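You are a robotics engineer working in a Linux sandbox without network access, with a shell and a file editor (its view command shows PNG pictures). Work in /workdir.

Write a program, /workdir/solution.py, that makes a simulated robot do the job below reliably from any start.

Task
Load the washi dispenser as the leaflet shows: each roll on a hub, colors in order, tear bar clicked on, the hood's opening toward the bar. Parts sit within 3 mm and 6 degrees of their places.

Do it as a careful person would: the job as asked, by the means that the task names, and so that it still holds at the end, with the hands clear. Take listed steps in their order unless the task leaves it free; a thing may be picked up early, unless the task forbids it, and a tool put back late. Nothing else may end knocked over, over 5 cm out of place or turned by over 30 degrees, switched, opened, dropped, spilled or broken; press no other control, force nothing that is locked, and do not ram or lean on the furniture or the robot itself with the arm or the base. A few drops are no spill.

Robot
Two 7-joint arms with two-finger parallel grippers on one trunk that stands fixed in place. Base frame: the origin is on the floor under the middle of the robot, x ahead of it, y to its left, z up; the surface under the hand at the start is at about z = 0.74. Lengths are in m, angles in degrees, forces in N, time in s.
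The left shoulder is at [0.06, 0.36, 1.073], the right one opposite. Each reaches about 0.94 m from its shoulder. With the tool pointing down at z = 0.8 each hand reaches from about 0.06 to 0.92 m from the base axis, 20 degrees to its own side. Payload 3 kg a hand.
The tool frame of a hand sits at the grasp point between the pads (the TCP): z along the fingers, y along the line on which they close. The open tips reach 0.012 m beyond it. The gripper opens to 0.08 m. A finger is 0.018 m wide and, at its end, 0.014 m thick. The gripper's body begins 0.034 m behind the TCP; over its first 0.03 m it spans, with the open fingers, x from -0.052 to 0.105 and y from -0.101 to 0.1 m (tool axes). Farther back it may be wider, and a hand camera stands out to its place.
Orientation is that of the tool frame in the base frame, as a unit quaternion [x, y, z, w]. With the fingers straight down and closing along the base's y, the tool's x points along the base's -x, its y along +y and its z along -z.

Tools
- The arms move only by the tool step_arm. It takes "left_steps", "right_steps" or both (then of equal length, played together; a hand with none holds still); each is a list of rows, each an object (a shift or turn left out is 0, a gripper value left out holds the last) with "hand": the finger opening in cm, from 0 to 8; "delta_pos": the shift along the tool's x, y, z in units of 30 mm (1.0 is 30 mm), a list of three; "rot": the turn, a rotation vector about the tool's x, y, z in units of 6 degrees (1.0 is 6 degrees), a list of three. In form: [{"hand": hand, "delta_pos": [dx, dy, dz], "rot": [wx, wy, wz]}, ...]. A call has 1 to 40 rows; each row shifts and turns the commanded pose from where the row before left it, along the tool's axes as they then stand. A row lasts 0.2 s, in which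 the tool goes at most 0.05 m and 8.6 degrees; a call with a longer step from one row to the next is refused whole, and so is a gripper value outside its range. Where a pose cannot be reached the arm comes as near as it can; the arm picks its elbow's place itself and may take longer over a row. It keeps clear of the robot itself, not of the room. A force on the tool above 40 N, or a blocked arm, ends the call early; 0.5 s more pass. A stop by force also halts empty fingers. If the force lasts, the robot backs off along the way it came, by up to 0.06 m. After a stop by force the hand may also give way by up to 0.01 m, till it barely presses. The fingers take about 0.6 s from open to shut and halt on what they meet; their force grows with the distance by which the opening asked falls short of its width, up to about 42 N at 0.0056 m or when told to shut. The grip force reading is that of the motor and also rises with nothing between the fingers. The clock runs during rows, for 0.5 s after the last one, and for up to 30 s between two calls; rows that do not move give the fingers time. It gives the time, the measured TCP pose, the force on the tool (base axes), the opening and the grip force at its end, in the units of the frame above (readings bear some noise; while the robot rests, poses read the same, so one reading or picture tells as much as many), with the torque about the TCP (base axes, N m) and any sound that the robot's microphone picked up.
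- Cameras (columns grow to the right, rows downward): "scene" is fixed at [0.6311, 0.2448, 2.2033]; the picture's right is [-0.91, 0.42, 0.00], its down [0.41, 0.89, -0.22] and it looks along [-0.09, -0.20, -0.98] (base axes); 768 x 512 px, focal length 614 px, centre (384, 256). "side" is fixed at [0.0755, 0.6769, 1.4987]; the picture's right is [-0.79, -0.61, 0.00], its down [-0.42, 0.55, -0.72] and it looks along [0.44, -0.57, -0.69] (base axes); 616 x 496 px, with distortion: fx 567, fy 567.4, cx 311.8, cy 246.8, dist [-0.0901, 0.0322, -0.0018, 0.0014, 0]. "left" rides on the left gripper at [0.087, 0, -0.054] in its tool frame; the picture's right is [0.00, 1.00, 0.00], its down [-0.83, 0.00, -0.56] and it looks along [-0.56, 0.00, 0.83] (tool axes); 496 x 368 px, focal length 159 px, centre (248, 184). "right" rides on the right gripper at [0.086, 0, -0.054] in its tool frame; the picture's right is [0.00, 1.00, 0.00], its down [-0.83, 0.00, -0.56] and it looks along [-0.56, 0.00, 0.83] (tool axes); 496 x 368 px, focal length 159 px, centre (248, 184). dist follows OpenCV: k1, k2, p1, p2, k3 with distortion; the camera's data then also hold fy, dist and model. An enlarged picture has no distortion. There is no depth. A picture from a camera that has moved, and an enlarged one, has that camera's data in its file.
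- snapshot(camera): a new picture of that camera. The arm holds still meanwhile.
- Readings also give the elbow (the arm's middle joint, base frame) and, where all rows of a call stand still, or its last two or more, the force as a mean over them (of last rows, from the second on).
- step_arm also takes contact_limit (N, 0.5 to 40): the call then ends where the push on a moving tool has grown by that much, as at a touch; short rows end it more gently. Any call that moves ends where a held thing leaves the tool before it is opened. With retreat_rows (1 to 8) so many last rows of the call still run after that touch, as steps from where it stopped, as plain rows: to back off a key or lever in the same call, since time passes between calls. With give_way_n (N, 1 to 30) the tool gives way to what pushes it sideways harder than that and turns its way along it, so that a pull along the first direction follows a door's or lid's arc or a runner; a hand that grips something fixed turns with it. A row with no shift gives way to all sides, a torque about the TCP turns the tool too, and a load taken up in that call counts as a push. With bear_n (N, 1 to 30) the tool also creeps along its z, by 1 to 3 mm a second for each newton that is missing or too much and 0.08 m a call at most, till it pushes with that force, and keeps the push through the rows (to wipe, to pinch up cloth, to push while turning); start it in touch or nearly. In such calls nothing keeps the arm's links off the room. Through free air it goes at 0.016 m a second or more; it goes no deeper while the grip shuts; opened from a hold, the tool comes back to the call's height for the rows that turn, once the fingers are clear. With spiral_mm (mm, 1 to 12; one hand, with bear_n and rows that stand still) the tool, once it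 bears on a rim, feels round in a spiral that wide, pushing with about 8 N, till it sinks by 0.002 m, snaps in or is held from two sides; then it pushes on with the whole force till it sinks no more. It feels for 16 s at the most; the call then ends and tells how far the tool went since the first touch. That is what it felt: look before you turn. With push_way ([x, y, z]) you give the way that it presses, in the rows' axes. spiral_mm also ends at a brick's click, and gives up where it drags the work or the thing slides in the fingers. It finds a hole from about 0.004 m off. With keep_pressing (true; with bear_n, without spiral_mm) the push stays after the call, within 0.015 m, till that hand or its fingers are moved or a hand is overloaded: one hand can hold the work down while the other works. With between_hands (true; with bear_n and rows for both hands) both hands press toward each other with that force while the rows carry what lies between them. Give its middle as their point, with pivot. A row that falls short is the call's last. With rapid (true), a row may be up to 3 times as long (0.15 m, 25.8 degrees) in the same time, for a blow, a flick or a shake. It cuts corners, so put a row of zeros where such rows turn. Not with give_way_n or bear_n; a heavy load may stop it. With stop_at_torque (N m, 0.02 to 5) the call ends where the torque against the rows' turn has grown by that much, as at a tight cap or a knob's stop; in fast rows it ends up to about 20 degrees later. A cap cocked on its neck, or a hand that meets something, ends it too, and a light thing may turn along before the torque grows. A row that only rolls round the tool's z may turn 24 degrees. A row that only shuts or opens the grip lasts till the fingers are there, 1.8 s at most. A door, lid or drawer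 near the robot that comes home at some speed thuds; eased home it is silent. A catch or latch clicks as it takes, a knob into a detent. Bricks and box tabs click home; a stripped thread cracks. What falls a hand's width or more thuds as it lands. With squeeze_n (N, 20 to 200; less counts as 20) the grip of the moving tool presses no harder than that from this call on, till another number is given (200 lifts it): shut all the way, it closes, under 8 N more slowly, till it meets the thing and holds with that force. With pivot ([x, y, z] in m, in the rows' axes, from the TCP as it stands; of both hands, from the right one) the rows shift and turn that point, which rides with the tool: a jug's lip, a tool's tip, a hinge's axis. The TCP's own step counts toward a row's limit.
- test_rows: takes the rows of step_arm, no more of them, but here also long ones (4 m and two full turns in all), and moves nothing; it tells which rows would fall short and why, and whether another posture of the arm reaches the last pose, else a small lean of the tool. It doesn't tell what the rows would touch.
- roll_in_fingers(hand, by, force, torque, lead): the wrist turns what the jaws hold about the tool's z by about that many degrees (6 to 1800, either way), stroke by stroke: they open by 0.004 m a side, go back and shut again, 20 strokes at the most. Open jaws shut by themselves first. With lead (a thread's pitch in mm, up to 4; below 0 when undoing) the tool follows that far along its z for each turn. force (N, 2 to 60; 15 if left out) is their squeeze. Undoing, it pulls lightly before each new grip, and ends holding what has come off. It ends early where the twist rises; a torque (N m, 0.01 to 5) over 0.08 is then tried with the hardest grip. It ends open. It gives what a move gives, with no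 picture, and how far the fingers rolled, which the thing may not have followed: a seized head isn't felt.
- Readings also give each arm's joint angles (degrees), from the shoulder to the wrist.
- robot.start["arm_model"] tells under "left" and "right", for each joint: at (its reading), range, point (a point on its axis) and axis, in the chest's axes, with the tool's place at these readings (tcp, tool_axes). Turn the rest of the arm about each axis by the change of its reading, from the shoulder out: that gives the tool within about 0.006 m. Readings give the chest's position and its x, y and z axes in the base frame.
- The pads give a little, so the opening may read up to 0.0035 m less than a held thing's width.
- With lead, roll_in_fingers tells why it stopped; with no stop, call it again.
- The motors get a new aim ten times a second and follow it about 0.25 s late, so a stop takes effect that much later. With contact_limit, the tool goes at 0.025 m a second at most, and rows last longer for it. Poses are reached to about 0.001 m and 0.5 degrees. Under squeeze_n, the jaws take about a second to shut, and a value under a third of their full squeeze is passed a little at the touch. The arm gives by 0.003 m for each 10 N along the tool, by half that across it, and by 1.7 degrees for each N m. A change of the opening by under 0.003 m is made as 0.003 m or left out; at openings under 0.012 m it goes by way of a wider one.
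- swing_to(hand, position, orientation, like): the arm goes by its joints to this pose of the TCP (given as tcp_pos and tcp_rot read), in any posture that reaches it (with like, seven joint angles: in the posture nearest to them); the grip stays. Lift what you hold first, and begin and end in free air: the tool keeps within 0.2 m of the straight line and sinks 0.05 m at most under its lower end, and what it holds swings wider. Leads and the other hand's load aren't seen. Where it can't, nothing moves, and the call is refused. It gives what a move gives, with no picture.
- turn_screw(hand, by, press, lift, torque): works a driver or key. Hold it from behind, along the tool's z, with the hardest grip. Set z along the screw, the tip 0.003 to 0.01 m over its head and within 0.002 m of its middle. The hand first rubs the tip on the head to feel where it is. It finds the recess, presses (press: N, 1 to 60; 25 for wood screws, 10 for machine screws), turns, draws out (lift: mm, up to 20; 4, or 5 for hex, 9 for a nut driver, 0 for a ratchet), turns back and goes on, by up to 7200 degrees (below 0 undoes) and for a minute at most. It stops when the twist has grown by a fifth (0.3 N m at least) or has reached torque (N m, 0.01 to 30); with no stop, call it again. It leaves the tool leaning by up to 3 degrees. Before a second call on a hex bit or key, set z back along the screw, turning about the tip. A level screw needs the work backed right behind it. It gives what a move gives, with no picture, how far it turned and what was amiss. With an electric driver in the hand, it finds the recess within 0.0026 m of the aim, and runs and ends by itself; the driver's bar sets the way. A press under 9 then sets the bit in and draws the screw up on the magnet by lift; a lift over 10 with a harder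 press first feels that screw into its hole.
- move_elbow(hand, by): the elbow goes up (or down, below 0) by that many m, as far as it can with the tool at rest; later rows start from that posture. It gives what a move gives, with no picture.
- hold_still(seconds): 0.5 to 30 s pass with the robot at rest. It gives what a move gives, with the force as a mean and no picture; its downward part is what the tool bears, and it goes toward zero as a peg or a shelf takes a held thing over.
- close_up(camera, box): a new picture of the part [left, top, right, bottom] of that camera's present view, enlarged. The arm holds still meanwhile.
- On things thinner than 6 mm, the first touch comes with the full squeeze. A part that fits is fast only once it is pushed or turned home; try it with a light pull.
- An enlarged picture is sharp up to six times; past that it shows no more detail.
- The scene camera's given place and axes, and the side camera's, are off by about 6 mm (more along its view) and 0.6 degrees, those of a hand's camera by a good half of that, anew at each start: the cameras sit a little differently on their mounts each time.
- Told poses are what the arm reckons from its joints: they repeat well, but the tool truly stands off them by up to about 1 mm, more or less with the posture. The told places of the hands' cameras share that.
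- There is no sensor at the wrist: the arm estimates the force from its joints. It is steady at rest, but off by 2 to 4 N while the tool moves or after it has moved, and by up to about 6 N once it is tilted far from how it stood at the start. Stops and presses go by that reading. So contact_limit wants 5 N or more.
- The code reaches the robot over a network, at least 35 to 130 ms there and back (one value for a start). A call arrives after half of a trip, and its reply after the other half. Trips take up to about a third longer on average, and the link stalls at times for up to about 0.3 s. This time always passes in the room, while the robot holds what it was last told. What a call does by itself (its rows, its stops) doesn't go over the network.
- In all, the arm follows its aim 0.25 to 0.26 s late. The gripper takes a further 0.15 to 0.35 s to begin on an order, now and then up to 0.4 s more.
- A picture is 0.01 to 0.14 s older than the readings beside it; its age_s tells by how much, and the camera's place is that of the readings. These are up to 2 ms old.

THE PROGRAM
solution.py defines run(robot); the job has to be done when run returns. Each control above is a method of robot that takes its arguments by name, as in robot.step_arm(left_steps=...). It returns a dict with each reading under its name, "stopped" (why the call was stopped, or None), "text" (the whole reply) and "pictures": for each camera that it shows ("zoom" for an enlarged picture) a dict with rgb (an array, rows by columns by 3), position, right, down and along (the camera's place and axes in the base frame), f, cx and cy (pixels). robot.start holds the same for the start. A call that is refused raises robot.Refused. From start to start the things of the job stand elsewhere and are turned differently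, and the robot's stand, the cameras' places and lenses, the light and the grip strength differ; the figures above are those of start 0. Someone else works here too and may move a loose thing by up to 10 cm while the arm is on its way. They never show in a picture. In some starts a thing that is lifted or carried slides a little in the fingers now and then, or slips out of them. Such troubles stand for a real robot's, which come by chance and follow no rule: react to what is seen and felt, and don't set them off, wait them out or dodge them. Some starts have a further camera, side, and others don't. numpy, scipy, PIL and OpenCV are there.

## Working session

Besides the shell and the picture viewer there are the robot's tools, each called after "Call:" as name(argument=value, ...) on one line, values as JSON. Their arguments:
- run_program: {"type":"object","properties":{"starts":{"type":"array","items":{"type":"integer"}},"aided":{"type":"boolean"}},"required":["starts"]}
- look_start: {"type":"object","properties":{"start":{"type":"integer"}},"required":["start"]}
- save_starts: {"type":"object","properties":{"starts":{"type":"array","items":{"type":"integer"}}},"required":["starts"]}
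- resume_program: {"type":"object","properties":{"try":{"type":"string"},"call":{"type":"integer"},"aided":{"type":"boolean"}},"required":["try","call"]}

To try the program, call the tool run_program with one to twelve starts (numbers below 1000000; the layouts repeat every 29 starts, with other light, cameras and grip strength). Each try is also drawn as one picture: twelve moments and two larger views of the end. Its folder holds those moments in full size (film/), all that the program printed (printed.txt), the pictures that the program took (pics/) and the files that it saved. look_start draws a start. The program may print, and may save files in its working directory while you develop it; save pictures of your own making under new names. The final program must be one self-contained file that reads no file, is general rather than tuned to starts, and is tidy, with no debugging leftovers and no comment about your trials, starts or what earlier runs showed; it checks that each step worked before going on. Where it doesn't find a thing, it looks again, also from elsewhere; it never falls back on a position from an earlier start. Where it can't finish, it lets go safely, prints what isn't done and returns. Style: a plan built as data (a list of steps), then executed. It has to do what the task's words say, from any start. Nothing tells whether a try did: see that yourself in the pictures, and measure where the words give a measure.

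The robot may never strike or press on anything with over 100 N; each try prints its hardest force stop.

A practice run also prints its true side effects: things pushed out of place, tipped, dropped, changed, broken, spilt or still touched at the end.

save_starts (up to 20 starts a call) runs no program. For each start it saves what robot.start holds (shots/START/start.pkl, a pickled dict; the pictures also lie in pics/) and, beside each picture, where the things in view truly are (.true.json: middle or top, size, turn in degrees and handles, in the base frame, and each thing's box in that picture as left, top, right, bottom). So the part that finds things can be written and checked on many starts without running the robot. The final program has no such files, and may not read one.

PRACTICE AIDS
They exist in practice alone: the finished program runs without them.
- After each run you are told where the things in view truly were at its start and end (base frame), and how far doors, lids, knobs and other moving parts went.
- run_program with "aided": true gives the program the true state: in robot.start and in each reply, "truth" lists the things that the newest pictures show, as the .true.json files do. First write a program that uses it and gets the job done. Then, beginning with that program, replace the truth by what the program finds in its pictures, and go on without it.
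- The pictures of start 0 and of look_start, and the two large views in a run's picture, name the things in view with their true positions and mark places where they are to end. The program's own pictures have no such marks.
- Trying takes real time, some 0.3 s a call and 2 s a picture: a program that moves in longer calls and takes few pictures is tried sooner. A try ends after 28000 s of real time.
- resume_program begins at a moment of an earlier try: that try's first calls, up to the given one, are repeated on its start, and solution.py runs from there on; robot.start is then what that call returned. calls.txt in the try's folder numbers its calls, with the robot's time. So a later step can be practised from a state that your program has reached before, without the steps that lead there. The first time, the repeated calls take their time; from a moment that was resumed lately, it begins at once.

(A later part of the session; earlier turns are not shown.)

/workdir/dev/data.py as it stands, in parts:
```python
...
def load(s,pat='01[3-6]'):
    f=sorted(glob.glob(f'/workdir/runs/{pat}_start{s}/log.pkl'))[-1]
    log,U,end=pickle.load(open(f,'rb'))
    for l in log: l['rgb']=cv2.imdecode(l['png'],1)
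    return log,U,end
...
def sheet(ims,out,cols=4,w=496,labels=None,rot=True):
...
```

View /tmp/m3.png

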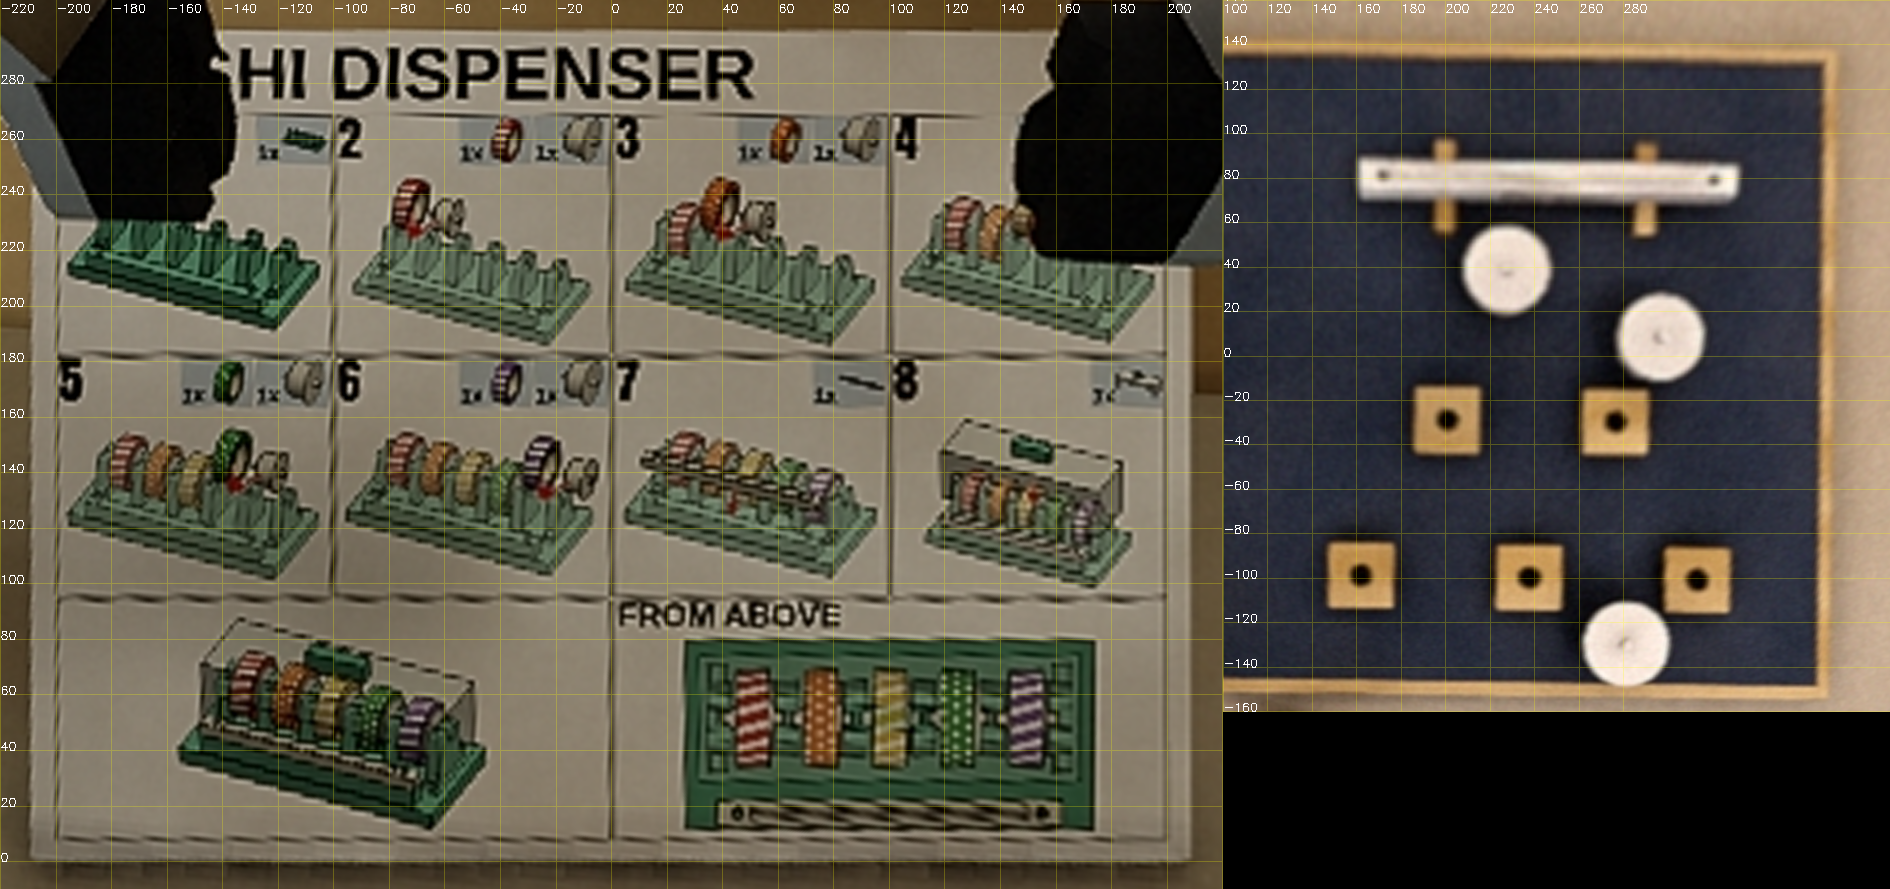

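```bash
cd /workdir && ls && ls src dev runs && cat src/a_geometry.py src/c_vision.py src/d_arm.py
```

```text
dev
dump.py
mont.py
pics
runs
shots
solution.py
src
start0
dev:
base.py
basem.py
collect.py
data.py
fitdev.py
p3.pkl
util.py

runs:
003_start4
004_start4
005_start4
006_start4
007_start4
008_start4
009_start4
010_start4
011_start4
012_start4
013_start12
013_start4
014_start15
014_start17
014_start19
014_start2
014_start21
014_start22
014_start23
014_start24
014_start27
014_start3
014_start7
014_start9

src:
a_geometry.py
c_vision.py
d_arm.py
"""Loads the washi dispenser as its leaflet shows.

Every part is found by fitting the edges of its known shape to the pictures of the two hand
cameras. Each roll gets its hub while it lies flat, is passed to the other hand to stand it
on edge, and is lowered into its bay; the tear bar and the hood follow.
Poses are 4 x 4 matrices in the robot's base frame, in metres; shapes are given in millimetres.
"""
import itertools

import cv2
import numpy as np
from scipy.spatial import ConvexHull
from scipy.spatial.transform import Rotation

MM = 0.001
TABLE_Z = 0.74
BOARD_Z = TABLE_Z + 9 * MM


class Trouble(Exception):
    """An action did not work out; the step is tried again after a new look."""


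# ---------------------------------------------------------------- poses

def shift(x=0.0, y=0.0, z=0.0):
    pose = np.eye(4)
    pose[:3, 3] = x, y, z
    return pose


def spin(vector):
    """The turn by a rotation vector in radians."""
    pose = np.eye(4)
    pose[:3, :3] = Rotation.from_rotvec(vector).as_matrix()
    return pose


def turn(axis, degrees):
    return spin(np.radians(degrees) * np.eye(3)['xyz'.index(axis)])


def inverse(pose):
    return np.linalg.inv(pose)


def apply(pose, points):
    """Points carried by one pose, or by each pose of a stack."""
    points = np.asarray(points, float)
    origin = pose[..., :3, 3] if points.ndim == 1 else pose[..., None, :3, 3]
    return points @ np.swapaxes(pose[..., :3, :3], -1, -2) + origin


def unit(vectors):
    return vectors / np.maximum(np.linalg.norm(vectors, axis=-1, keepdims=True), 1e-12)


def wrap(degrees):
    return (degrees + 180) % 360 - 180


def angle(a, b):
    return np.degrees(np.arccos(np.clip(np.sum(unit(a) * unit(b), axis=-1), -1, 1)))


def swing(a, b):
    """The shortest turn that takes direction a to direction b."""
    return spin(unit(np.cross(a, b)) * np.radians(angle(a, b)))


def apart(a, b):
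    """Distance and angle between two poses."""
    turned = Rotation.from_matrix(a[:3, :3].T @ b[:3, :3]).magnitude()
    return np.linalg.norm(a[:3, 3] - b[:3, 3]), np.degrees(turned)


def heading(pose):
    return np.degrees(np.arctan2(pose[1, 0], pose[0, 0]))


def raised(pose, height):
    return shift(z=height) @ pose


UP = np.array([0.0, 0.0, 1.0])
FINGERS_DOWN = turn('y', 180)


def tool_at(position, yaw=0.0, pitch=0.0):
    """Fingers down with the camera looking along yaw; a pitch above zero lifts the camera."""
    return shift(*position) @ turn('z', yaw) @ turn('y', pitch) @ FINGERS_DOWN

# ---------------------------------------------------------------- pictures

class View:
    """A picture with the pose of its camera and of the hand that carries the camera."""

    def __init__(self, picture, correction, tool=None, opening=None):
        self.rgb = np.ascontiguousarray(picture['rgb'][..., :3])
        self.size = np.array(self.rgb.shape[1::-1], float)
        self.focal, self.centre = picture['f'], np.array([picture['cx'], picture['cy']])
        self.told = shift(*picture['position'])
        axes = np.transpose([picture['right'], picture['down'], picture['along']])
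        self.told[:3, :3] = Rotation.from_matrix(axes).as_matrix()
        self.pose = self.told @ correction
        self.tool, self.opening = tool, opening

    def project(self, points):
        local = apply(inverse(self.pose), points)
        return self.centre + self.focal * local[..., :2] / np.maximum(local[..., 2:], 1e-3)
# ---------------------------------------------------------------- arms

UPPER_ARM, FOREARM, FOREARM_BEND = 0.3266, 0.3928, np.radians(12.1)
WRIST_OFFSET, WRIST_TO_TCP = 0.088, 0.2104
TWIST_RANGE = (-209, 119)
TRAVEL_Z = TABLE_Z + 0.16
ROW_SHIFT, ROW_TURN, MAX_ROWS = 0.03, 6.0, 40


class Arm:
    """One arm with its gripper and camera. Moves start from the measured pose."""

    def __init__(self, robot, side):
        self.robot, self.side = robot, side
        self.sign = 1 if side == 'left' else -1
        self.shoulder = np.add(robot.start['arm_model'][side]['point'][1], robot.start['chest position'])
        self.read(robot.start)
        picture = robot.start['pictures'][side]
        self.lens = View(picture, np.eye(4))
        self.mount = inverse(self.pose) @ self.lens.pose
        self.correction = np.eye(4)

    def read(self, reply):
        self.pose = shift(*reply[self.side + '_tcp_pos'])
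        self.pose[:3, :3] = Rotation.from_quat(reply[self.side + '_tcp_rot']).as_matrix()
        self.width = reply[self.side + '_width']
        self.force = np.array(reply[self.side + '_ft_force'])
        self.twist = reply[self.side + '_joint angles'][6]
        self.stopped = reply.get('stopped')
        self.text = reply.get('text', '')

    def posture(self, poses):
        """With the elbow up: the reach to spare, the bend of the wrist and its last joint's angle."""
        x, y, z = (poses[..., :3, i] for i in range(3))
        knuckle = poses[..., :3, 3] - WRIST_TO_TCP * z
        forearm = knuckle - self.shoulder
        for _ in range(5):
            out = unit(forearm - np.sum(forearm * z, axis=-1, keepdims=True) * z)
            line = knuckle - WRIST_OFFSET * out - self.shoulder
            length = np.linalg.norm(line, axis=-1)
            cosine = (FOREARM ** 2 + length ** 2 - UPPER_ARM ** 2) / (2 * FOREARM * length)
            slope = np.arcsin(line[..., 2] / length) - np.arccos(np.clip(cosine, -1, 1)) - FOREARM_BEND
            forearm = unit(line * [1, 1, 0]) * np.cos(slope)[..., None] + UP * np.sin(slope)[..., None]
        twist = self.sign * np.degrees(np.arctan2(-np.sum(out * y, axis=-1), -np.sum(out * x, axis=-1)))
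        middle = np.mean(TWIST_RANGE)
        return UPPER_ARM + FOREARM - length, angle(forearm, z), middle + wrap(twist - middle)

    def strain(self, poses):
        """The cost of holding the tool at these poses; infinite where they are out of reach."""
        spare, bend, twist = self.posture(poses)
        slack = np.minimum(twist - TWIST_RANGE[0], TWIST_RANGE[1] - twist)
        cost = (np.clip(1 - spare / 0.05, 0, None) ** 2 * 4 + np.clip(1 - slack / 40, 0, None) ** 2 * 3
                + np.clip(1 - bend / 30, 0, None) ** 2 * 6)
        return np.where((spare > 0.003) & (slack > 6) & (bend > 8), cost, np.inf)

    def _angles(self, pose, twist=None):
        """A pose's lean, and its yaw wound the way that keeps the last joint within its range."""
        lean = swing(-UP, pose[:3, 2])
        yaw = heading(inverse(lean) @ pose @ FINGERS_DOWN)
        twist = self.posture(pose)[2] if twist is None else twist
        line = pose[:3, 3] - self.shoulder
        expected = self.sign * twist + np.degrees(np.arctan2(line[1], line[0]))
        return Rotation.from_matrix(lean[:3, :3]).as_rotvec(), expected + wrap(yaw - expected)

    def rows(self, path, step, swivel):
        rows, here = [], self.pose
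        lean, yaw = self._angles(here, self.twist)
        for goal in path:
            start = here
            goal_lean, goal_yaw = self._angles(goal)
            distance, turned = apart(start, goal)
            if distance < 0.1 and turned < 20:
                goal_yaw = yaw + wrap(goal_yaw - yaw)
            turned = np.hypot(goal_yaw - yaw, np.degrees(np.linalg.norm(goal_lean - lean))) * 1.1
            count = int(np.ceil(max(distance / step, turned / swivel, 1)))
            for t in np.arange(1, count + 1) / count:
                there = (shift(*(start[:3, 3] + t * (goal[:3, 3] - start[:3, 3])))
                         @ spin(lean + t * (goal_lean - lean))
                         @ turn('z', yaw + t * (goal_yaw - yaw)) @ FINGERS_DOWN)
                change = inverse(here) @ there
                rotation = Rotation.from_matrix(change[:3, :3]).as_rotvec(degrees=True)
                rows.append({'delta_pos': (change[:3, 3] / ROW_SHIFT).tolist(),
                             'rot': (rotation / ROW_TURN).tolist()})
                here = there
            lean, yaw = goal_lean, goal_yaw
        return rows

    def can_follow(self, path):
        rows = self.rows(path, 0.25, 40)
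        try:
            reply = self.robot.test_rows(**{self.side + '_steps': rows[:MAX_ROWS]})
        except self.robot.Refused:
            return False
        return 'every row is in reach' in reply['text']

    def send(self, rows, **options):
        for first in range(0, len(rows), MAX_ROWS):
            self.read(self.robot.step_arm(**{self.side + '_steps': rows[first:first + MAX_ROWS]}, **options))
            if self.stopped:
                break

    def move(self, *path, step=0.04, swivel=8.0, opening=None):
        """Goes along the path through free air."""
        rows = self.rows(path, step, swivel)
        if opening is not None:
            rows[0]['hand'] = 100 * opening
        self.send(rows)
        distance, turned = apart(self.pose, path[-1])
        if self.stopped or distance > 0.02 or turned > 5:
            raise Trouble(f'the {self.side} arm did not get where it was sent: {self.stopped}')

    def feel(self, goal, force=7.0, step=0.005):
        """Goes slowly toward the goal until it touches something; tells how far short it ended."""
        self.send(self.rows([goal], step, 3.0), contact_limit=force)
        return apart(self.pose, goal)[0]

    def grip(self, opening, force=200):
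        self.send([{'hand': 100 * opening}], squeeze_n=force)
        return self.width

    def route(self, goal, height=TRAVEL_Z):
        """The path to a goal by way of a height that clears everything on the table."""
        if apart(self.pose, goal)[0] < 0.02 and apart(self.pose, goal)[1] < 10:
            return [goal]
        return [raised(pose, max(height - pose[2, 3], 0)) for pose in (self.pose, goal)] + [goal]

    def look(self, points=None):
        """A picture from the hand camera, enlarged to show the given points."""
        if points is None:
            picture = self.robot.snapshot(camera=self.side)['pictures'][self.side]
        else:
            camera = self.pose @ self.mount @ self.correction
            seen = self.lens.project(apply(self.lens.pose @ inverse(camera), points))
            size = self.lens.size
            seen = np.clip(seen, 0, size)
            half = size / 2 * np.clip(np.max(np.ptp(seen, axis=0) / size), 1 / 6, 1)
            middle = np.clip((seen.min(axis=0) + seen.max(axis=0)) / 2, half, size - half)
            box = np.concatenate([middle - half, middle + half]).tolist()
            picture = self.robot.close_up(camera=self.side, box=box)['pictures']['zoom']
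        return View(picture, self.correction, self.pose, self.width)
```

```bash
cd /workdir && cat dev/data.py dev/collect.py dev/fitdev.py dev/util.py dev/basem.py
```

```text
import pickle,glob,cv2,numpy as np
def load(s,pat='01[3-6]'):
    f=sorted(glob.glob(f'/workdir/runs/{pat}_start{s}/log.pkl'))[-1]
    log,U,end=pickle.load(open(f,'rb'))
    for l in log: l['rgb']=cv2.imdecode(l['png'],1)
    return log,U,end
def pic(l):
    return dict(rgb=l['rgb'],f=l['f'],cx=l['c'][0],cy=l['c'][1],position=l['told'][:3,3],right=l['told'][:3,0],down=l['told'][:3,1],along=l['told'][:3,2])
def sheet(ims,out,cols=4,w=496,labels=None,rot=True):
    o=[]
    for k,i in enumerate(ims):
        i=np.ascontiguousarray(i[...,::-1]); i=cv2.rotate(i,cv2.ROTATE_180) if rot else i
        h=int(w*ims[0].shape[0]/ims[0].shape[1])
        i=cv2.resize(i,(w,h),interpolation=cv2.INTER_AREA if w<i.shape[1] else cv2.INTER_CUBIC)
        if labels: cv2.putText(i,str(labels[k]),(3,14),0,0.45,(0,255,255),1)
        o.append(i)
    while len(o)%cols: o.append(np.zeros_like(o[0]))
    cv2.imwrite(out,np.vstack([np.hstack(o[i:i+cols]) for i in range(0,len(o),cols)]))
import pickle
def corners(c,hx,hy,z0,z1):
    return np.array([[c[0]+a*hx,c[1]+b*hy,z] for a in(-1,1) for b in (-1,1) for z in (z0,z1)])
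def cube(c,r): return np.array(c)+r*np.array(list(itertools.product((-1,1),repeat=3)))
def run(robot):
    A={s:Arm(robot,s) for s in ('left','right')}
    log=[]; T={}
    def note(tr):
        for t in tr: T[(t['name'],tuple(np.round(t['centre'],2)))]=t
    note(robot.start['truth'])
    def shot(a,tag,P=None):
        v=a.look(P); ok,buf=cv2.imencode('.png',v.rgb)
        log.append(dict(tag=tag,side=a.side,png=buf,f=v.focal,c=v.centre,told=v.told,tool=v.tool,opening=v.opening,joints=a.twist,pred=a.posture(a.pose)))
    g=lambda n:[t for t in T.values() if n in t['name']]
    b=np.array(g('board')[0]['centre'])
    park={s:tool_at([0.35,a.sign*0.56,1.05]) for s,a in A.items()}
    rng=np.random.default_rng(int(b[0]*1e4))
    for s,a in A.items():
        a.move(tool_at([b[0],b[1]+a.sign*0.2,1.03],0,8))
    for s,a in A.items():
        note(robot.snapshot(camera=s)['truth'])
        shot(a,('full',))
        y=b[1]+a.sign*0.21
        shot(a,('station',),corners([b[0],y],0.22,0.27,0.74,0.76))
        for i in (-1,1):
            for j in (-1,1): shot(a,('tile',i,j),corners([b[0]+i*0.1,y+j*0.125],0.125,0.15,0.74,0.76))
    U=[]
    for t in T.values():
        if not any(u['name']==t['name'] and np.linalg.norm(np.subtract(u['centre'],t['centre']))<0.02 for u in U): U.append(t)
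    T={i:t for i,t in enumerate(U)}
    size={'roll':0.035,'hub':0.03,'bar':0.075,'hood':0.09,'base':0.09}
    things=[(k,t) for k in size for t in g(k)]
    for k,t in things:
        a=A['left' if t['centre'][1]>b[1] else 'right']
        shot(a,('zoom',k,t['centre']),cube(t['centre'],size[k]))
    A['right'].move(park['right'])
    a=A['left']; a.move(tool_at([b[0]-0.02,b[1]+0.03,1.0],0,-12))
    shot(a,('leaflet',),corners([b[0]+0.31,b[1]],0.1,0.27,0.74,0.95))
    base=np.array(g('base')[0]['centre'])
    for s,a in A.items():
        az=np.degrees(np.arctan2(*(base-a.shoulder)[1::-1]))
        for yaw,pitch in ((0,-15),(-a.sign*75,10),(a.sign*75,10),(-a.sign*150,0)):
            P=tool_at(base+[0,0,0.02],az+yaw,pitch)@shift(0.015,0,-0.11)
            if np.isfinite(a.strain(P)) and a.can_follow(a.route(P)):
                a.move(*a.route(P)); shot(a,('cal',yaw,pitch),cube(base,0.07))
            else: print('skip',s,yaw,pitch,a.strain(P))
        for k,t in things:
            if k=='base' or (t['centre'][1]>b[1])!=(s=='left'): continue
            for _ in range(30):
                c=np.array(t['centre'])+[0,0,0.035 if k=='hood' else 0.01]
                yaw=rng.uniform(-180,180) if k in('roll','hub') else t['yaw']+rng.choice([0,180])
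                P=tool_at(c,yaw,rng.uniform(-15,15))@shift(0,0,-0.085)
                pts=apply(P,[[x,y,-0.034] for x in (-0.05,0.105) for y in (-0.1,0.1)])
                if np.isfinite(a.strain(P)) and (pts[:,0]<b[0]+0.18+(pts[:,2]-0.74)*0.65).all() and a.can_follow(a.route(P,0.92)):
                    a.move(*a.route(P,0.92)); shot(a,('hover',k,t['centre']),cube(t['centre'],size[k]*0.9)); break
            else: print('no hover',k,t['centre'])
        a.move(*a.route(park[s],0.95))
    end=robot.snapshot(camera='scene')['truth']
    for l in log:
        if abs(l['joints']-l['pred'][2])>15: print(l['tag'],l['joints'],l['pred'])
    pickle.dump((log,U,end),open('log.pkl','wb'))
"""free-parameter multi-view edge fitting, for measuring the parts"""
from util import *
from scipy.optimize import least_squares
from scipy.spatial import ConvexHull
def corrected(c,d):
    R=np.stack([c['right'],c['down'],c['along']],1)
    R=Rot.from_matrix(R).as_matrix()
    o=dict(c); o['position']=c['position']+R@d[:3]
    R=R@Rot.from_rotvec(d[3:6]).as_matrix()
    o['right'],o['down'],o['along']=R.T
    return o
def smooth(c):
    if 'sm' not in c: c['sm']=cv2.GaussianBlur(c['rgb'].astype(np.float32),(0,0),0.7)
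    return c['sm']
def search(c,P,T,reach):
    uv=proj(c,P); t=proj(c,P+T*1e-4)-uv; t/=np.linalg.norm(t,axis=1,keepdims=True)+1e-12
    n=np.stack([-t[:,1],t[:,0]],1)
    s=np.arange(-reach-1,reach+1.01,0.5)
    prof=0
    for k in (-1.5,0,1.5):
        q=(uv[:,None]+n[:,None]*s[None,:,None]+t[:,None]*k-0.5).astype(np.float32)
        prof=prof+cv2.remap(smooth(c),q[...,0],q[...,1],cv2.INTER_CUBIC,borderMode=cv2.BORDER_REPLICATE)/3
    g=np.linalg.norm(prof[:,2:]-prof[:,:-2],axis=2); s=s[1:-1]
    pk=np.zeros_like(g); pk[:,1:-1]=np.where((g[:,1:-1]>=g[:,2:])&(g[:,1:-1]>g[:,:-2]),g[:,1:-1],0)
    i=np.argmax(np.sqrt(pk)*np.exp(-0.5*(s/(0.7*reach))**2),1); r=np.arange(len(i)); i=np.clip(i,1,len(s)-2)
    a,b,d=g[r,i-1],g[r,i],g[r,i+1]
    off=s[i]+0.5*np.clip(0.5*(a-d)/np.minimum(a-2*b+d,-1e-6),-1,1)
    H,W=c['rgb'].shape[:2]
    ok=(uv[:,0]>reach+3)&(uv[:,0]<W-reach-3)&(uv[:,1]>reach+3)&(uv[:,1]<H-reach-3)&((P-c['position'])@c['along']>0.02)
    return uv+n*off[:,None],n,np.where(ok,pk[r,i],0)
def seg(a,b,n,trim=0.1):
    a,b=np.array(a,float),np.array(b,float); s=np.linspace(trim,1-trim,n)[:,None]
    return a+(b-a)*s, np.tile((b-a)/np.linalg.norm(b-a),(n,1))
def circ(r,z,n=48):
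    a=(np.arange(n)+.5)*2*np.pi/n
    return np.stack([r*np.cos(a),r*np.sin(a),np.full(n,z)],1),np.stack([-np.sin(a),np.cos(a),0*a],1)
def cat(L): return np.vstack([l[0] for l in L]),np.vstack([l[1] for l in L])
def fit(p0,free,views,model,reaches,cam=lambda p,v:corrected(v,p['he']),thr=6,verbose=True):
    """model(p,view)->P,T,visible"""
    p={k:np.atleast_1d(np.array(v,float)).copy() for k,v in p0.items()}
    def unpack(x):
        q=dict(p); i=0
        for k in free: q[k]=x[i:i+len(p[k])]; i+=len(p[k])
        return {k:(v[0] if len(v)==1 else v) for k,v in q.items()}
    x=np.concatenate([p[k] for k in free])
    for reach in reaches:
        q=unpack(x); A=[]
        for v in views:
            smooth(v); c=cam(q,v); P,T,vis=model(q,c,True)
            e,n,g=search(c,P,T,reach)
            m=vis&(g>thr); A.append((m,e[m],n[m],np.minimum(g[m]/25,1)))
        def res(x):
            q=unpack(x); out=[]
            for v,(m,e,n,w) in zip(views,A):
                c=cam(q,v); P=model(q,c,False)[0]
                out.append(((proj(c,P[m])-e)*n).sum(1)*w)
            return np.concatenate(out+[(x-x0)*100])
        x0=x.copy()
        r=least_squares(res,x,loss='cauchy',f_scale=max(0.4,reach/5),x_scale=1e-3,diff_step=None,max_nfev=12); x=r.x
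        if verbose: print('reach',reach,'n',len(r.fun),'med',np.median(np.abs(r.fun)))
    return unpack(x)
def draw(c,P,vis,scale=2):
    im=cv2.resize(c['rgb'][...,::-1],None,fx=scale,fy=scale,interpolation=cv2.INTER_CUBIC)
    for u in proj(c,P[vis]):
        if np.abs(u).max()<3000: cv2.circle(im,(int((u[0]*scale-.5)*16),int((u[1]*scale-.5)*16)),14,(255,0,255),-1,cv2.LINE_AA,4)
    return cv2.rotate(im,cv2.ROTATE_180)
def prism(poly,axis,lo,hi):
    """poly in the two other axes (cyclic order); returns vertices (2n,3), edges"""
    poly=np.array(poly,float); n=len(poly); V=np.zeros((2*n,3)); o=[a for a in range(3) if a!=axis]
    V[:n,axis]=lo; V[n:,axis]=hi; V[:n][:,o]=poly; V[n:][:,o]=poly
    E=[(i,(i+1)%n) for i in range(n)]+[(n+i,n+(i+1)%n) for i in range(n)]+[(i,i+n) for i in range(n)]
    return V,E
def box(x0,x1,y0,y1,z0,z1): return prism([(x0,y0),(x1,y0),(x1,y1),(x0,y1)],2,z0,z1)
def hidden(P,eye,solids,shrink=0.15):
    h=np.zeros(len(P),bool)
    for V in solids:
        eq=np.unique(np.round(ConvexHull(V).equations,5),axis=0)
        a=P@eq[:,:3].T+eq[:,3]+shrink; b=(eye-P)@eq[:,:3].T
        with np.errstate(divide='ignore',invalid='ignore'): t=-a/b
        lo=np.where(b<0,t,-np.inf).max(1); hi=np.where(b>0,t,np.inf).min(1)
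        h|=(np.maximum(lo,0)<np.minimum(hi,1))
    return h
def edges_of(S,counts=None,step=2.5):
    A=np.vstack([V[[e[0] for e in E]] for V,E in S]); B=np.vstack([V[[e[1] for e in E]] for V,E in S])
    Ln=np.linalg.norm(B-A,axis=1)
    if counts is None: counts=np.where(Ln>2.5,np.maximum(1,(Ln/step).astype(int)),0)
    idx=np.repeat(np.arange(len(A)),counts); s=np.concatenate([(np.arange(c)+1)/(c+1) for c in counts])
    return A[idx]+(B-A)[idx]*s[:,None],((B-A)/Ln[:,None].clip(1e-9))[idx],counts
import json,cv2,numpy as np,glob,pickle
from scipy.spatial.transform import Rotation as Rot
np.set_printoptions(precision=4,suppress=True,linewidth=200)
def load(path):
    c=json.load(open(path[:-4]+'.json'))
    for k in ('position','right','down','along'): c[k]=np.array(c[k])
    c['rgb']=cv2.imread(path)[...,::-1].copy()
    return c
def proj(c, P):
    d = np.asarray(P, float) - c['position']
    z = d @ c['along']
    return np.stack([c['cx'] + c['f']*(d @ c['right'])/z, c['cy'] + c['f']*(d @ c['down'])/z], -1)
def rect(c,O,ex,ey,ext,res,grid=0.01,gamma=0.7):
    u=np.arange(ext[0],ext[1],res); v=np.arange(ext[3],ext[2],-res)
    U,V=np.meshgrid(u,v)
    P=O+U[...,None]*ex+V[...,None]*ey
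    uv=proj(c,P).astype(np.float32)-0.5
    im=cv2.remap(c['rgb'][...,::-1].copy(),uv[...,0],uv[...,1],cv2.INTER_CUBIC)
    im=(255*(im/255)**gamma).astype(np.uint8)
    ov=im.copy()
    for g in np.arange(-0.3,0.3,grid):
        x=int(round((g-ext[0])/res)); y=int(round((ext[3]-g)/res))
        cv2.line(ov,(x,0),(x,4000),(0,255,255),1); cv2.line(ov,(0,y),(4000,y),(0,255,255),1)
    im=cv2.addWeighted(im,.75,ov,.25,0)
    for g in np.arange(-0.3,0.3,grid):
        x=int(round((g-ext[0])/res)); y=int(round((ext[3]-g)/res))
        cv2.putText(im,f'{g*1000:.0f}',(x,12),0,.4,(255,255,255)); cv2.putText(im,f'{g*1000:.0f}',(0,y),0,.4,(255,255,255))
    return im
import sys; sys.path.insert(0,'/workdir/dev')
from fitdev import *
log=pickle.load(open('runs/009_start4/log.pkl','rb'))
views=[l[4] for l in log if l[0][-1]=='part'][:20]+[l[4] for l in log if l[0][-1]=='part'][24:]
cache={}
def solids(q):
    g=lambda k:q[k]*1000
    hx,hy,hz,hy0=g('plate'); S=[box(-hx,hx,-hy0,hy,0,hz)]
    x,y0,y1,z=g('rail'); S.append(box(-x,x,y0,y1,hz,z))
    pitch,th,yc,slot,foot,sh,zs,ti,to,top,floor,dv,dz=g('post')
    for i in range(6):
        xc=(i-2.5)*pitch
        for s in (-1,1):
            S.append(prism([(yc+s*slot,hz),(yc+s*foot,hz),(yc+s*sh,zs),(yc+s*to,top),(yc+s*ti,top),(yc+s*slot,zs)],0,xc-th,xc+th))
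        S.append(box(xc-th,xc+th,yc-slot,yc+slot,hz,floor)); S.append(box(xc-dv,xc+dv,yc-slot,yc+slot,floor,dz))
    x0,x1,ly,lz=g('lug')
    for s in (-1,1): S.append(box(s*x0,s*x1,yc-ly,yc+ly,hz,lz))
    return S
def model(p,c,vis):
    key=np.concatenate([p[k] for k in ('plate','rail','post','lug','peg')]).tobytes()
    if cache.get('k')!=key:
        S=solids(p); P,T,cache['n']=edges_of(S,cache.get('n'),3.5); cache.update(k=key,S=S,P=P,T=T)
    R=Rot.from_euler('z',p['yaw']).as_matrix(); eye=(c['position']-p['b'])@R*1000
    px,py,pr,pz=p['peg']*1000; L=[(cache['P'],cache['T'])]
    for s in (-1,1):
        ctr=np.array([s*px,py,0]); d=eye-ctr; n=np.array([-d[1],d[0],0])/np.hypot(*d[:2])
        for k in (-1,1): L.append(seg(ctr+k*n*pr+[0,0,27.5],ctr+k*n*pr+[0,0,31],6))
        Pc,Tc=circ(1.4,pz,12); L.append((Pc+ctr,Tc))
    P,T=cat(L)
    v=(~hidden(P,eye,[s[0] for s in cache['S']]))&(P[:,2]>1) if vis else None
    return P/1000@R.T+p['b'],T@R.T,v
```

```bash
cd /workdir && cat > /tmp/a.py <<'E'
import sys; sys.path.insert(0,'/workdir/dev')
from data import *
ims=[];lab=[]
for s in (3,12,17,19,22,24):
    log,U,end=load(s)
    for l in log:
        if l['tag']==('station',): ims.append(l['rgb']);lab.append((s,l['side']))
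sheet(ims,'/tmp/s.png',4,496,lab)
log,U,end=load(12)
for u in U: print({k:v for k,v in u.items() if k!='box'})
print([l['tag'][:2] for l in log])
E
python /tmp/a.py
```

```text
{'name': 'dispenser base', 'centre': [0.587, -0.053, 0.773], 'size': [0.194, 0.09, 0.049], 'yaw': -175.0, 'tilt': 0, 'foot_top_z': [0.749, 0.798]}
{'name': 'tape hub', 'centre': [0.836, -0.142, 0.755], 'size': [0.035, 0.035, 0.029], 'yaw': -94.0, 'tilt': 79, 'foot_top_z': [0.732, 0.778]}
{'name': 'wide washi roll', 'centre': [0.756, -0.07, 0.757], 'size': [0.046, 0.046, 0.016], 'yaw': -159.0, 'tilt': 0, 'foot_top_z': [0.749, 0.765]}
{'name': 'tape hub', 'centre': [0.528, -0.389, 0.763], 'size': [0.035, 0.035, 0.029], 'yaw': -137.0, 'tilt': 0, 'foot_top_z': [0.749, 0.778]}
{'name': 'wide washi roll', 'centre': [0.551, -0.144, 0.757], 'size': [0.046, 0.046, 0.016], 'yaw': -88.0, 'tilt': 0, 'foot_top_z': [0.749, 0.765]}
{'name': 'tape hub', 'centre': [0.687, -0.337, 0.763], 'size': [0.035, 0.035, 0.029], 'yaw': -32.0, 'tilt': 0, 'foot_top_z': [0.749, 0.778]}
{'name': 'wide washi roll', 'centre': [0.667, 0.209, 0.757], 'size': [0.046, 0.046, 0.016], 'yaw': 123.0, 'tilt': 0, 'foot_top_z': [0.749, 0.765]}
{'name': 'tape hub', 'centre': [0.473, -0.238, 0.755], 'size': [0.035, 0.035, 0.029], 'yaw': 48.0, 'tilt': 79, 'foot_top_z': [0.732, 0.778]}
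{'name': 'wide washi roll', 'centre': [0.495, 0.221, 0.754], 'size': [0.046, 0.046, 0.016], 'yaw': -52.0, 'tilt': 18, 'foot_top_z': [0.737, 0.772]}
{'name': 'tape hub', 'centre': [0.659, -0.403, 0.763], 'size': [0.035, 0.035, 0.029], 'yaw': 17.0, 'tilt': 0, 'foot_top_z': [0.749, 0.778]}
{'name': 'wide washi roll', 'centre': [0.516, 0.125, 0.757], 'size': [0.046, 0.046, 0.016], 'yaw': 122.0, 'tilt': 0, 'foot_top_z': [0.749, 0.765]}
{'name': 'dispenser hood', 'centre': [0.756, 0.086, 0.785], 'size': [0.181, 0.06, 0.073], 'yaw': 79.0, 'tilt': 0, 'foot_top_z': [0.749, 0.822]}
{'name': 'tear bar', 'centre': [0.73, -0.355, 0.763], 'size': [0.164, 0.012, 0.013], 'yaw': -90.0, 'tilt': 0, 'foot_top_z': [0.757, 0.769]}
{'name': 'dispenser board', 'centre': [0.652, -0.11, 0.749], 'size': [0.76, 0.3, 0.018], 'yaw': -90.0, 'tilt': 0, 'foot_top_z': [0.74, 0.758]}
{'name': 'dispenser leaflet', 'centre': [0.954, -0.068, 0.873], 'size': [0.42, 0.193, 0.265], 'yaw': -92.0, 'tilt': 0, 'foot_top_z': [0.74, 1.005]}
[('full',), ('station',), ('tile', -1), ('tile', -1), ('tile', 1), ('tile', 1), ('full',), ('station',), ('tile', -1), ('tile', -1), ('tile', 1), ('tile', 1), ('zoom', 'roll'), ('zoom', 'roll'), ('zoom', 'roll'), ('zoom', 'roll'), ('zoom', 'roll'), ('zoom', 'hub'), ('zoom', 'hub'), ('zoom', 'hub'), ('zoom', 'hub'), ('zoom', 'hub'), ('zoom', 'bar'), ('zoom', 'hood'), ('zoom', 'base'), ('leaflet',), ('cal', 0), ('cal', -75), ('cal', 75), ('cal', -150), ('hover', 'roll'), ('hover', 'roll'), ('hover', 'roll'), ('hover', 'roll'), ('hover', 'hood'), ('cal', 0), ('cal', 75), ('cal', -75), ('cal', 150), ('hover', 'roll'), ('hover', 'hub'), ('hover', 'hub'), ('hover', 'hub'), ('hover', 'hub'), ('hover', 'hub'), ('hover', 'bar')]
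```

View /tmp/s.png

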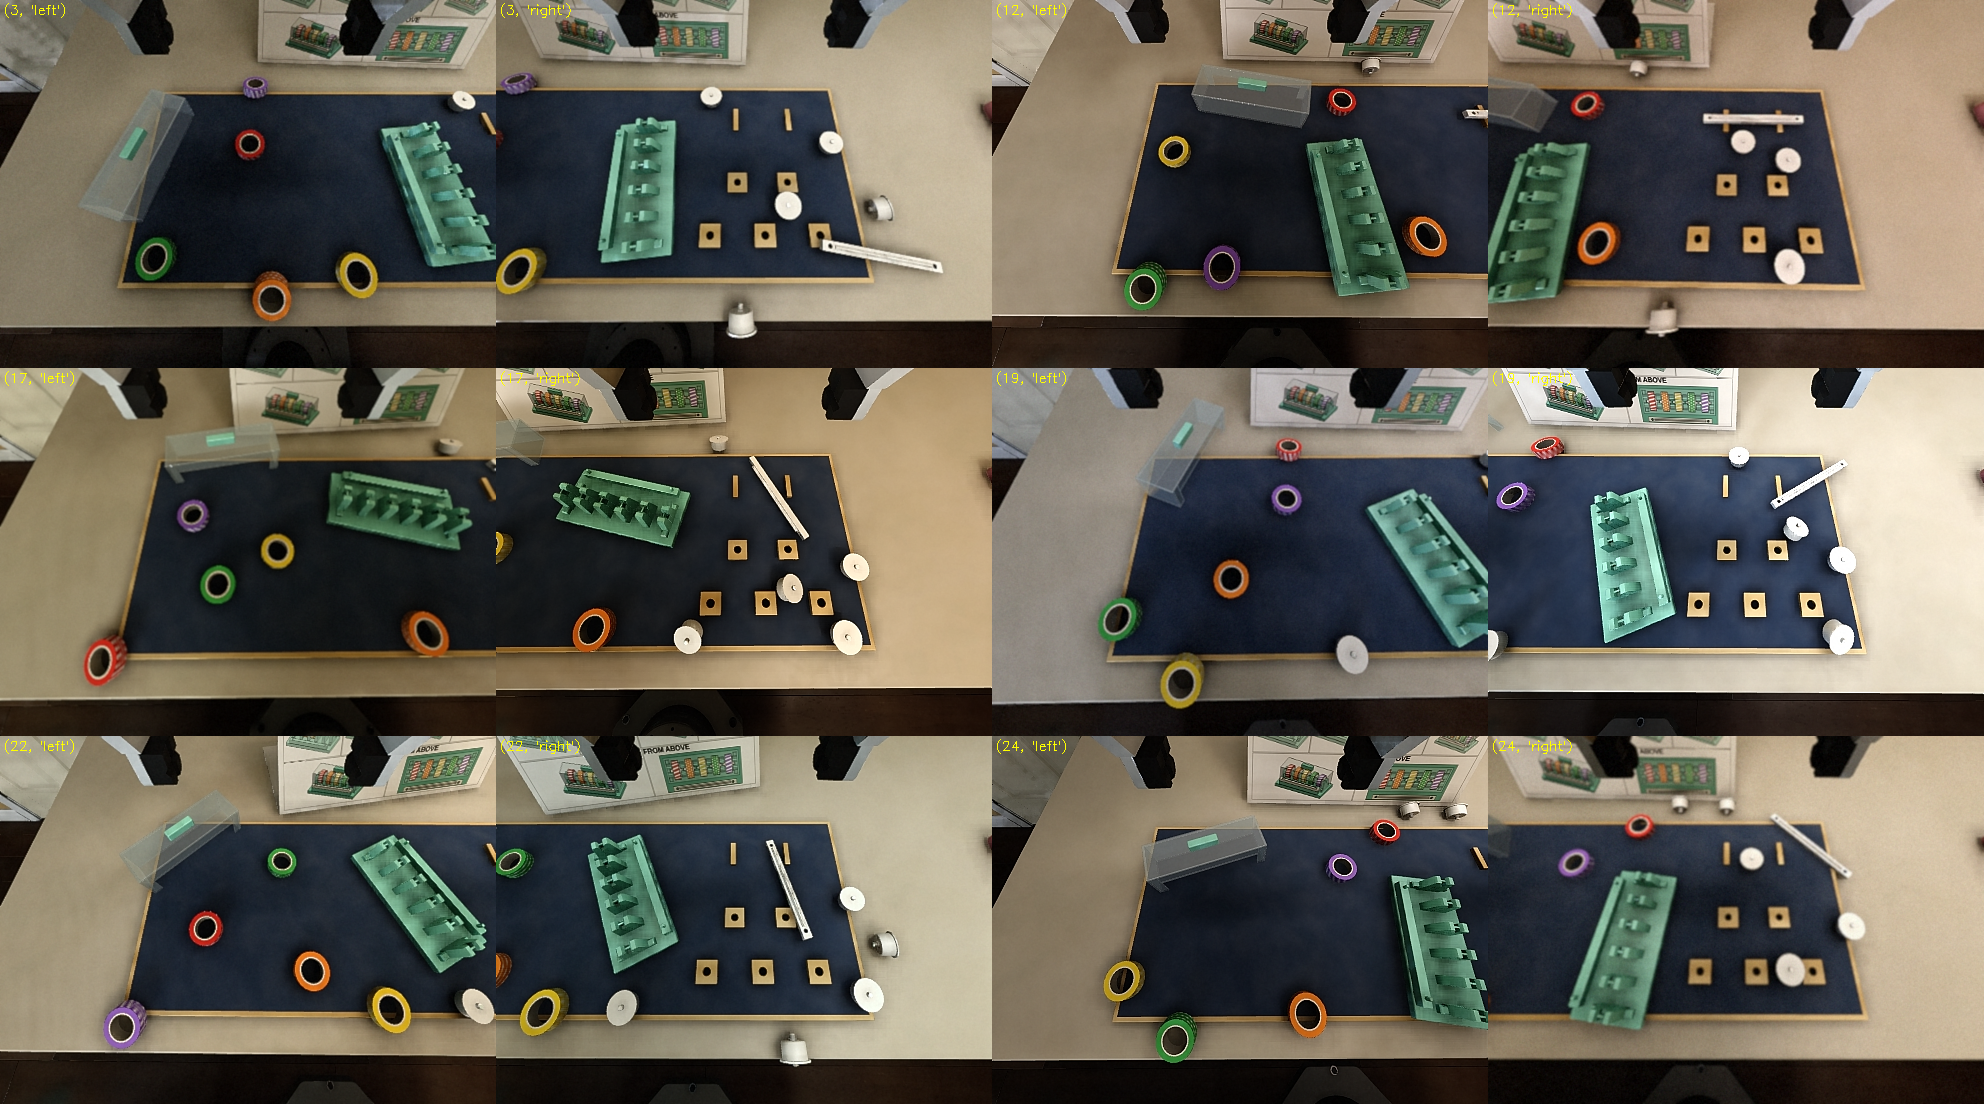

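```bash
cd /workdir && cat > /tmp/a.py <<'E'
import sys; sys.path.insert(0,'/workdir/dev')
from data import *
ims=[];lab=[]
for s in (2,3,4,7,12,17,19,22,24):
    log,U,end=load(s)
    for l in log:
        if l['tag'][:2]==('hover','hood'): ims.append(l['rgb']);lab.append((s,l['side']))
sheet(ims,'/tmp/s.png',3,620,lab)
E
python /tmp/a.py
```

```text
(no output)
```

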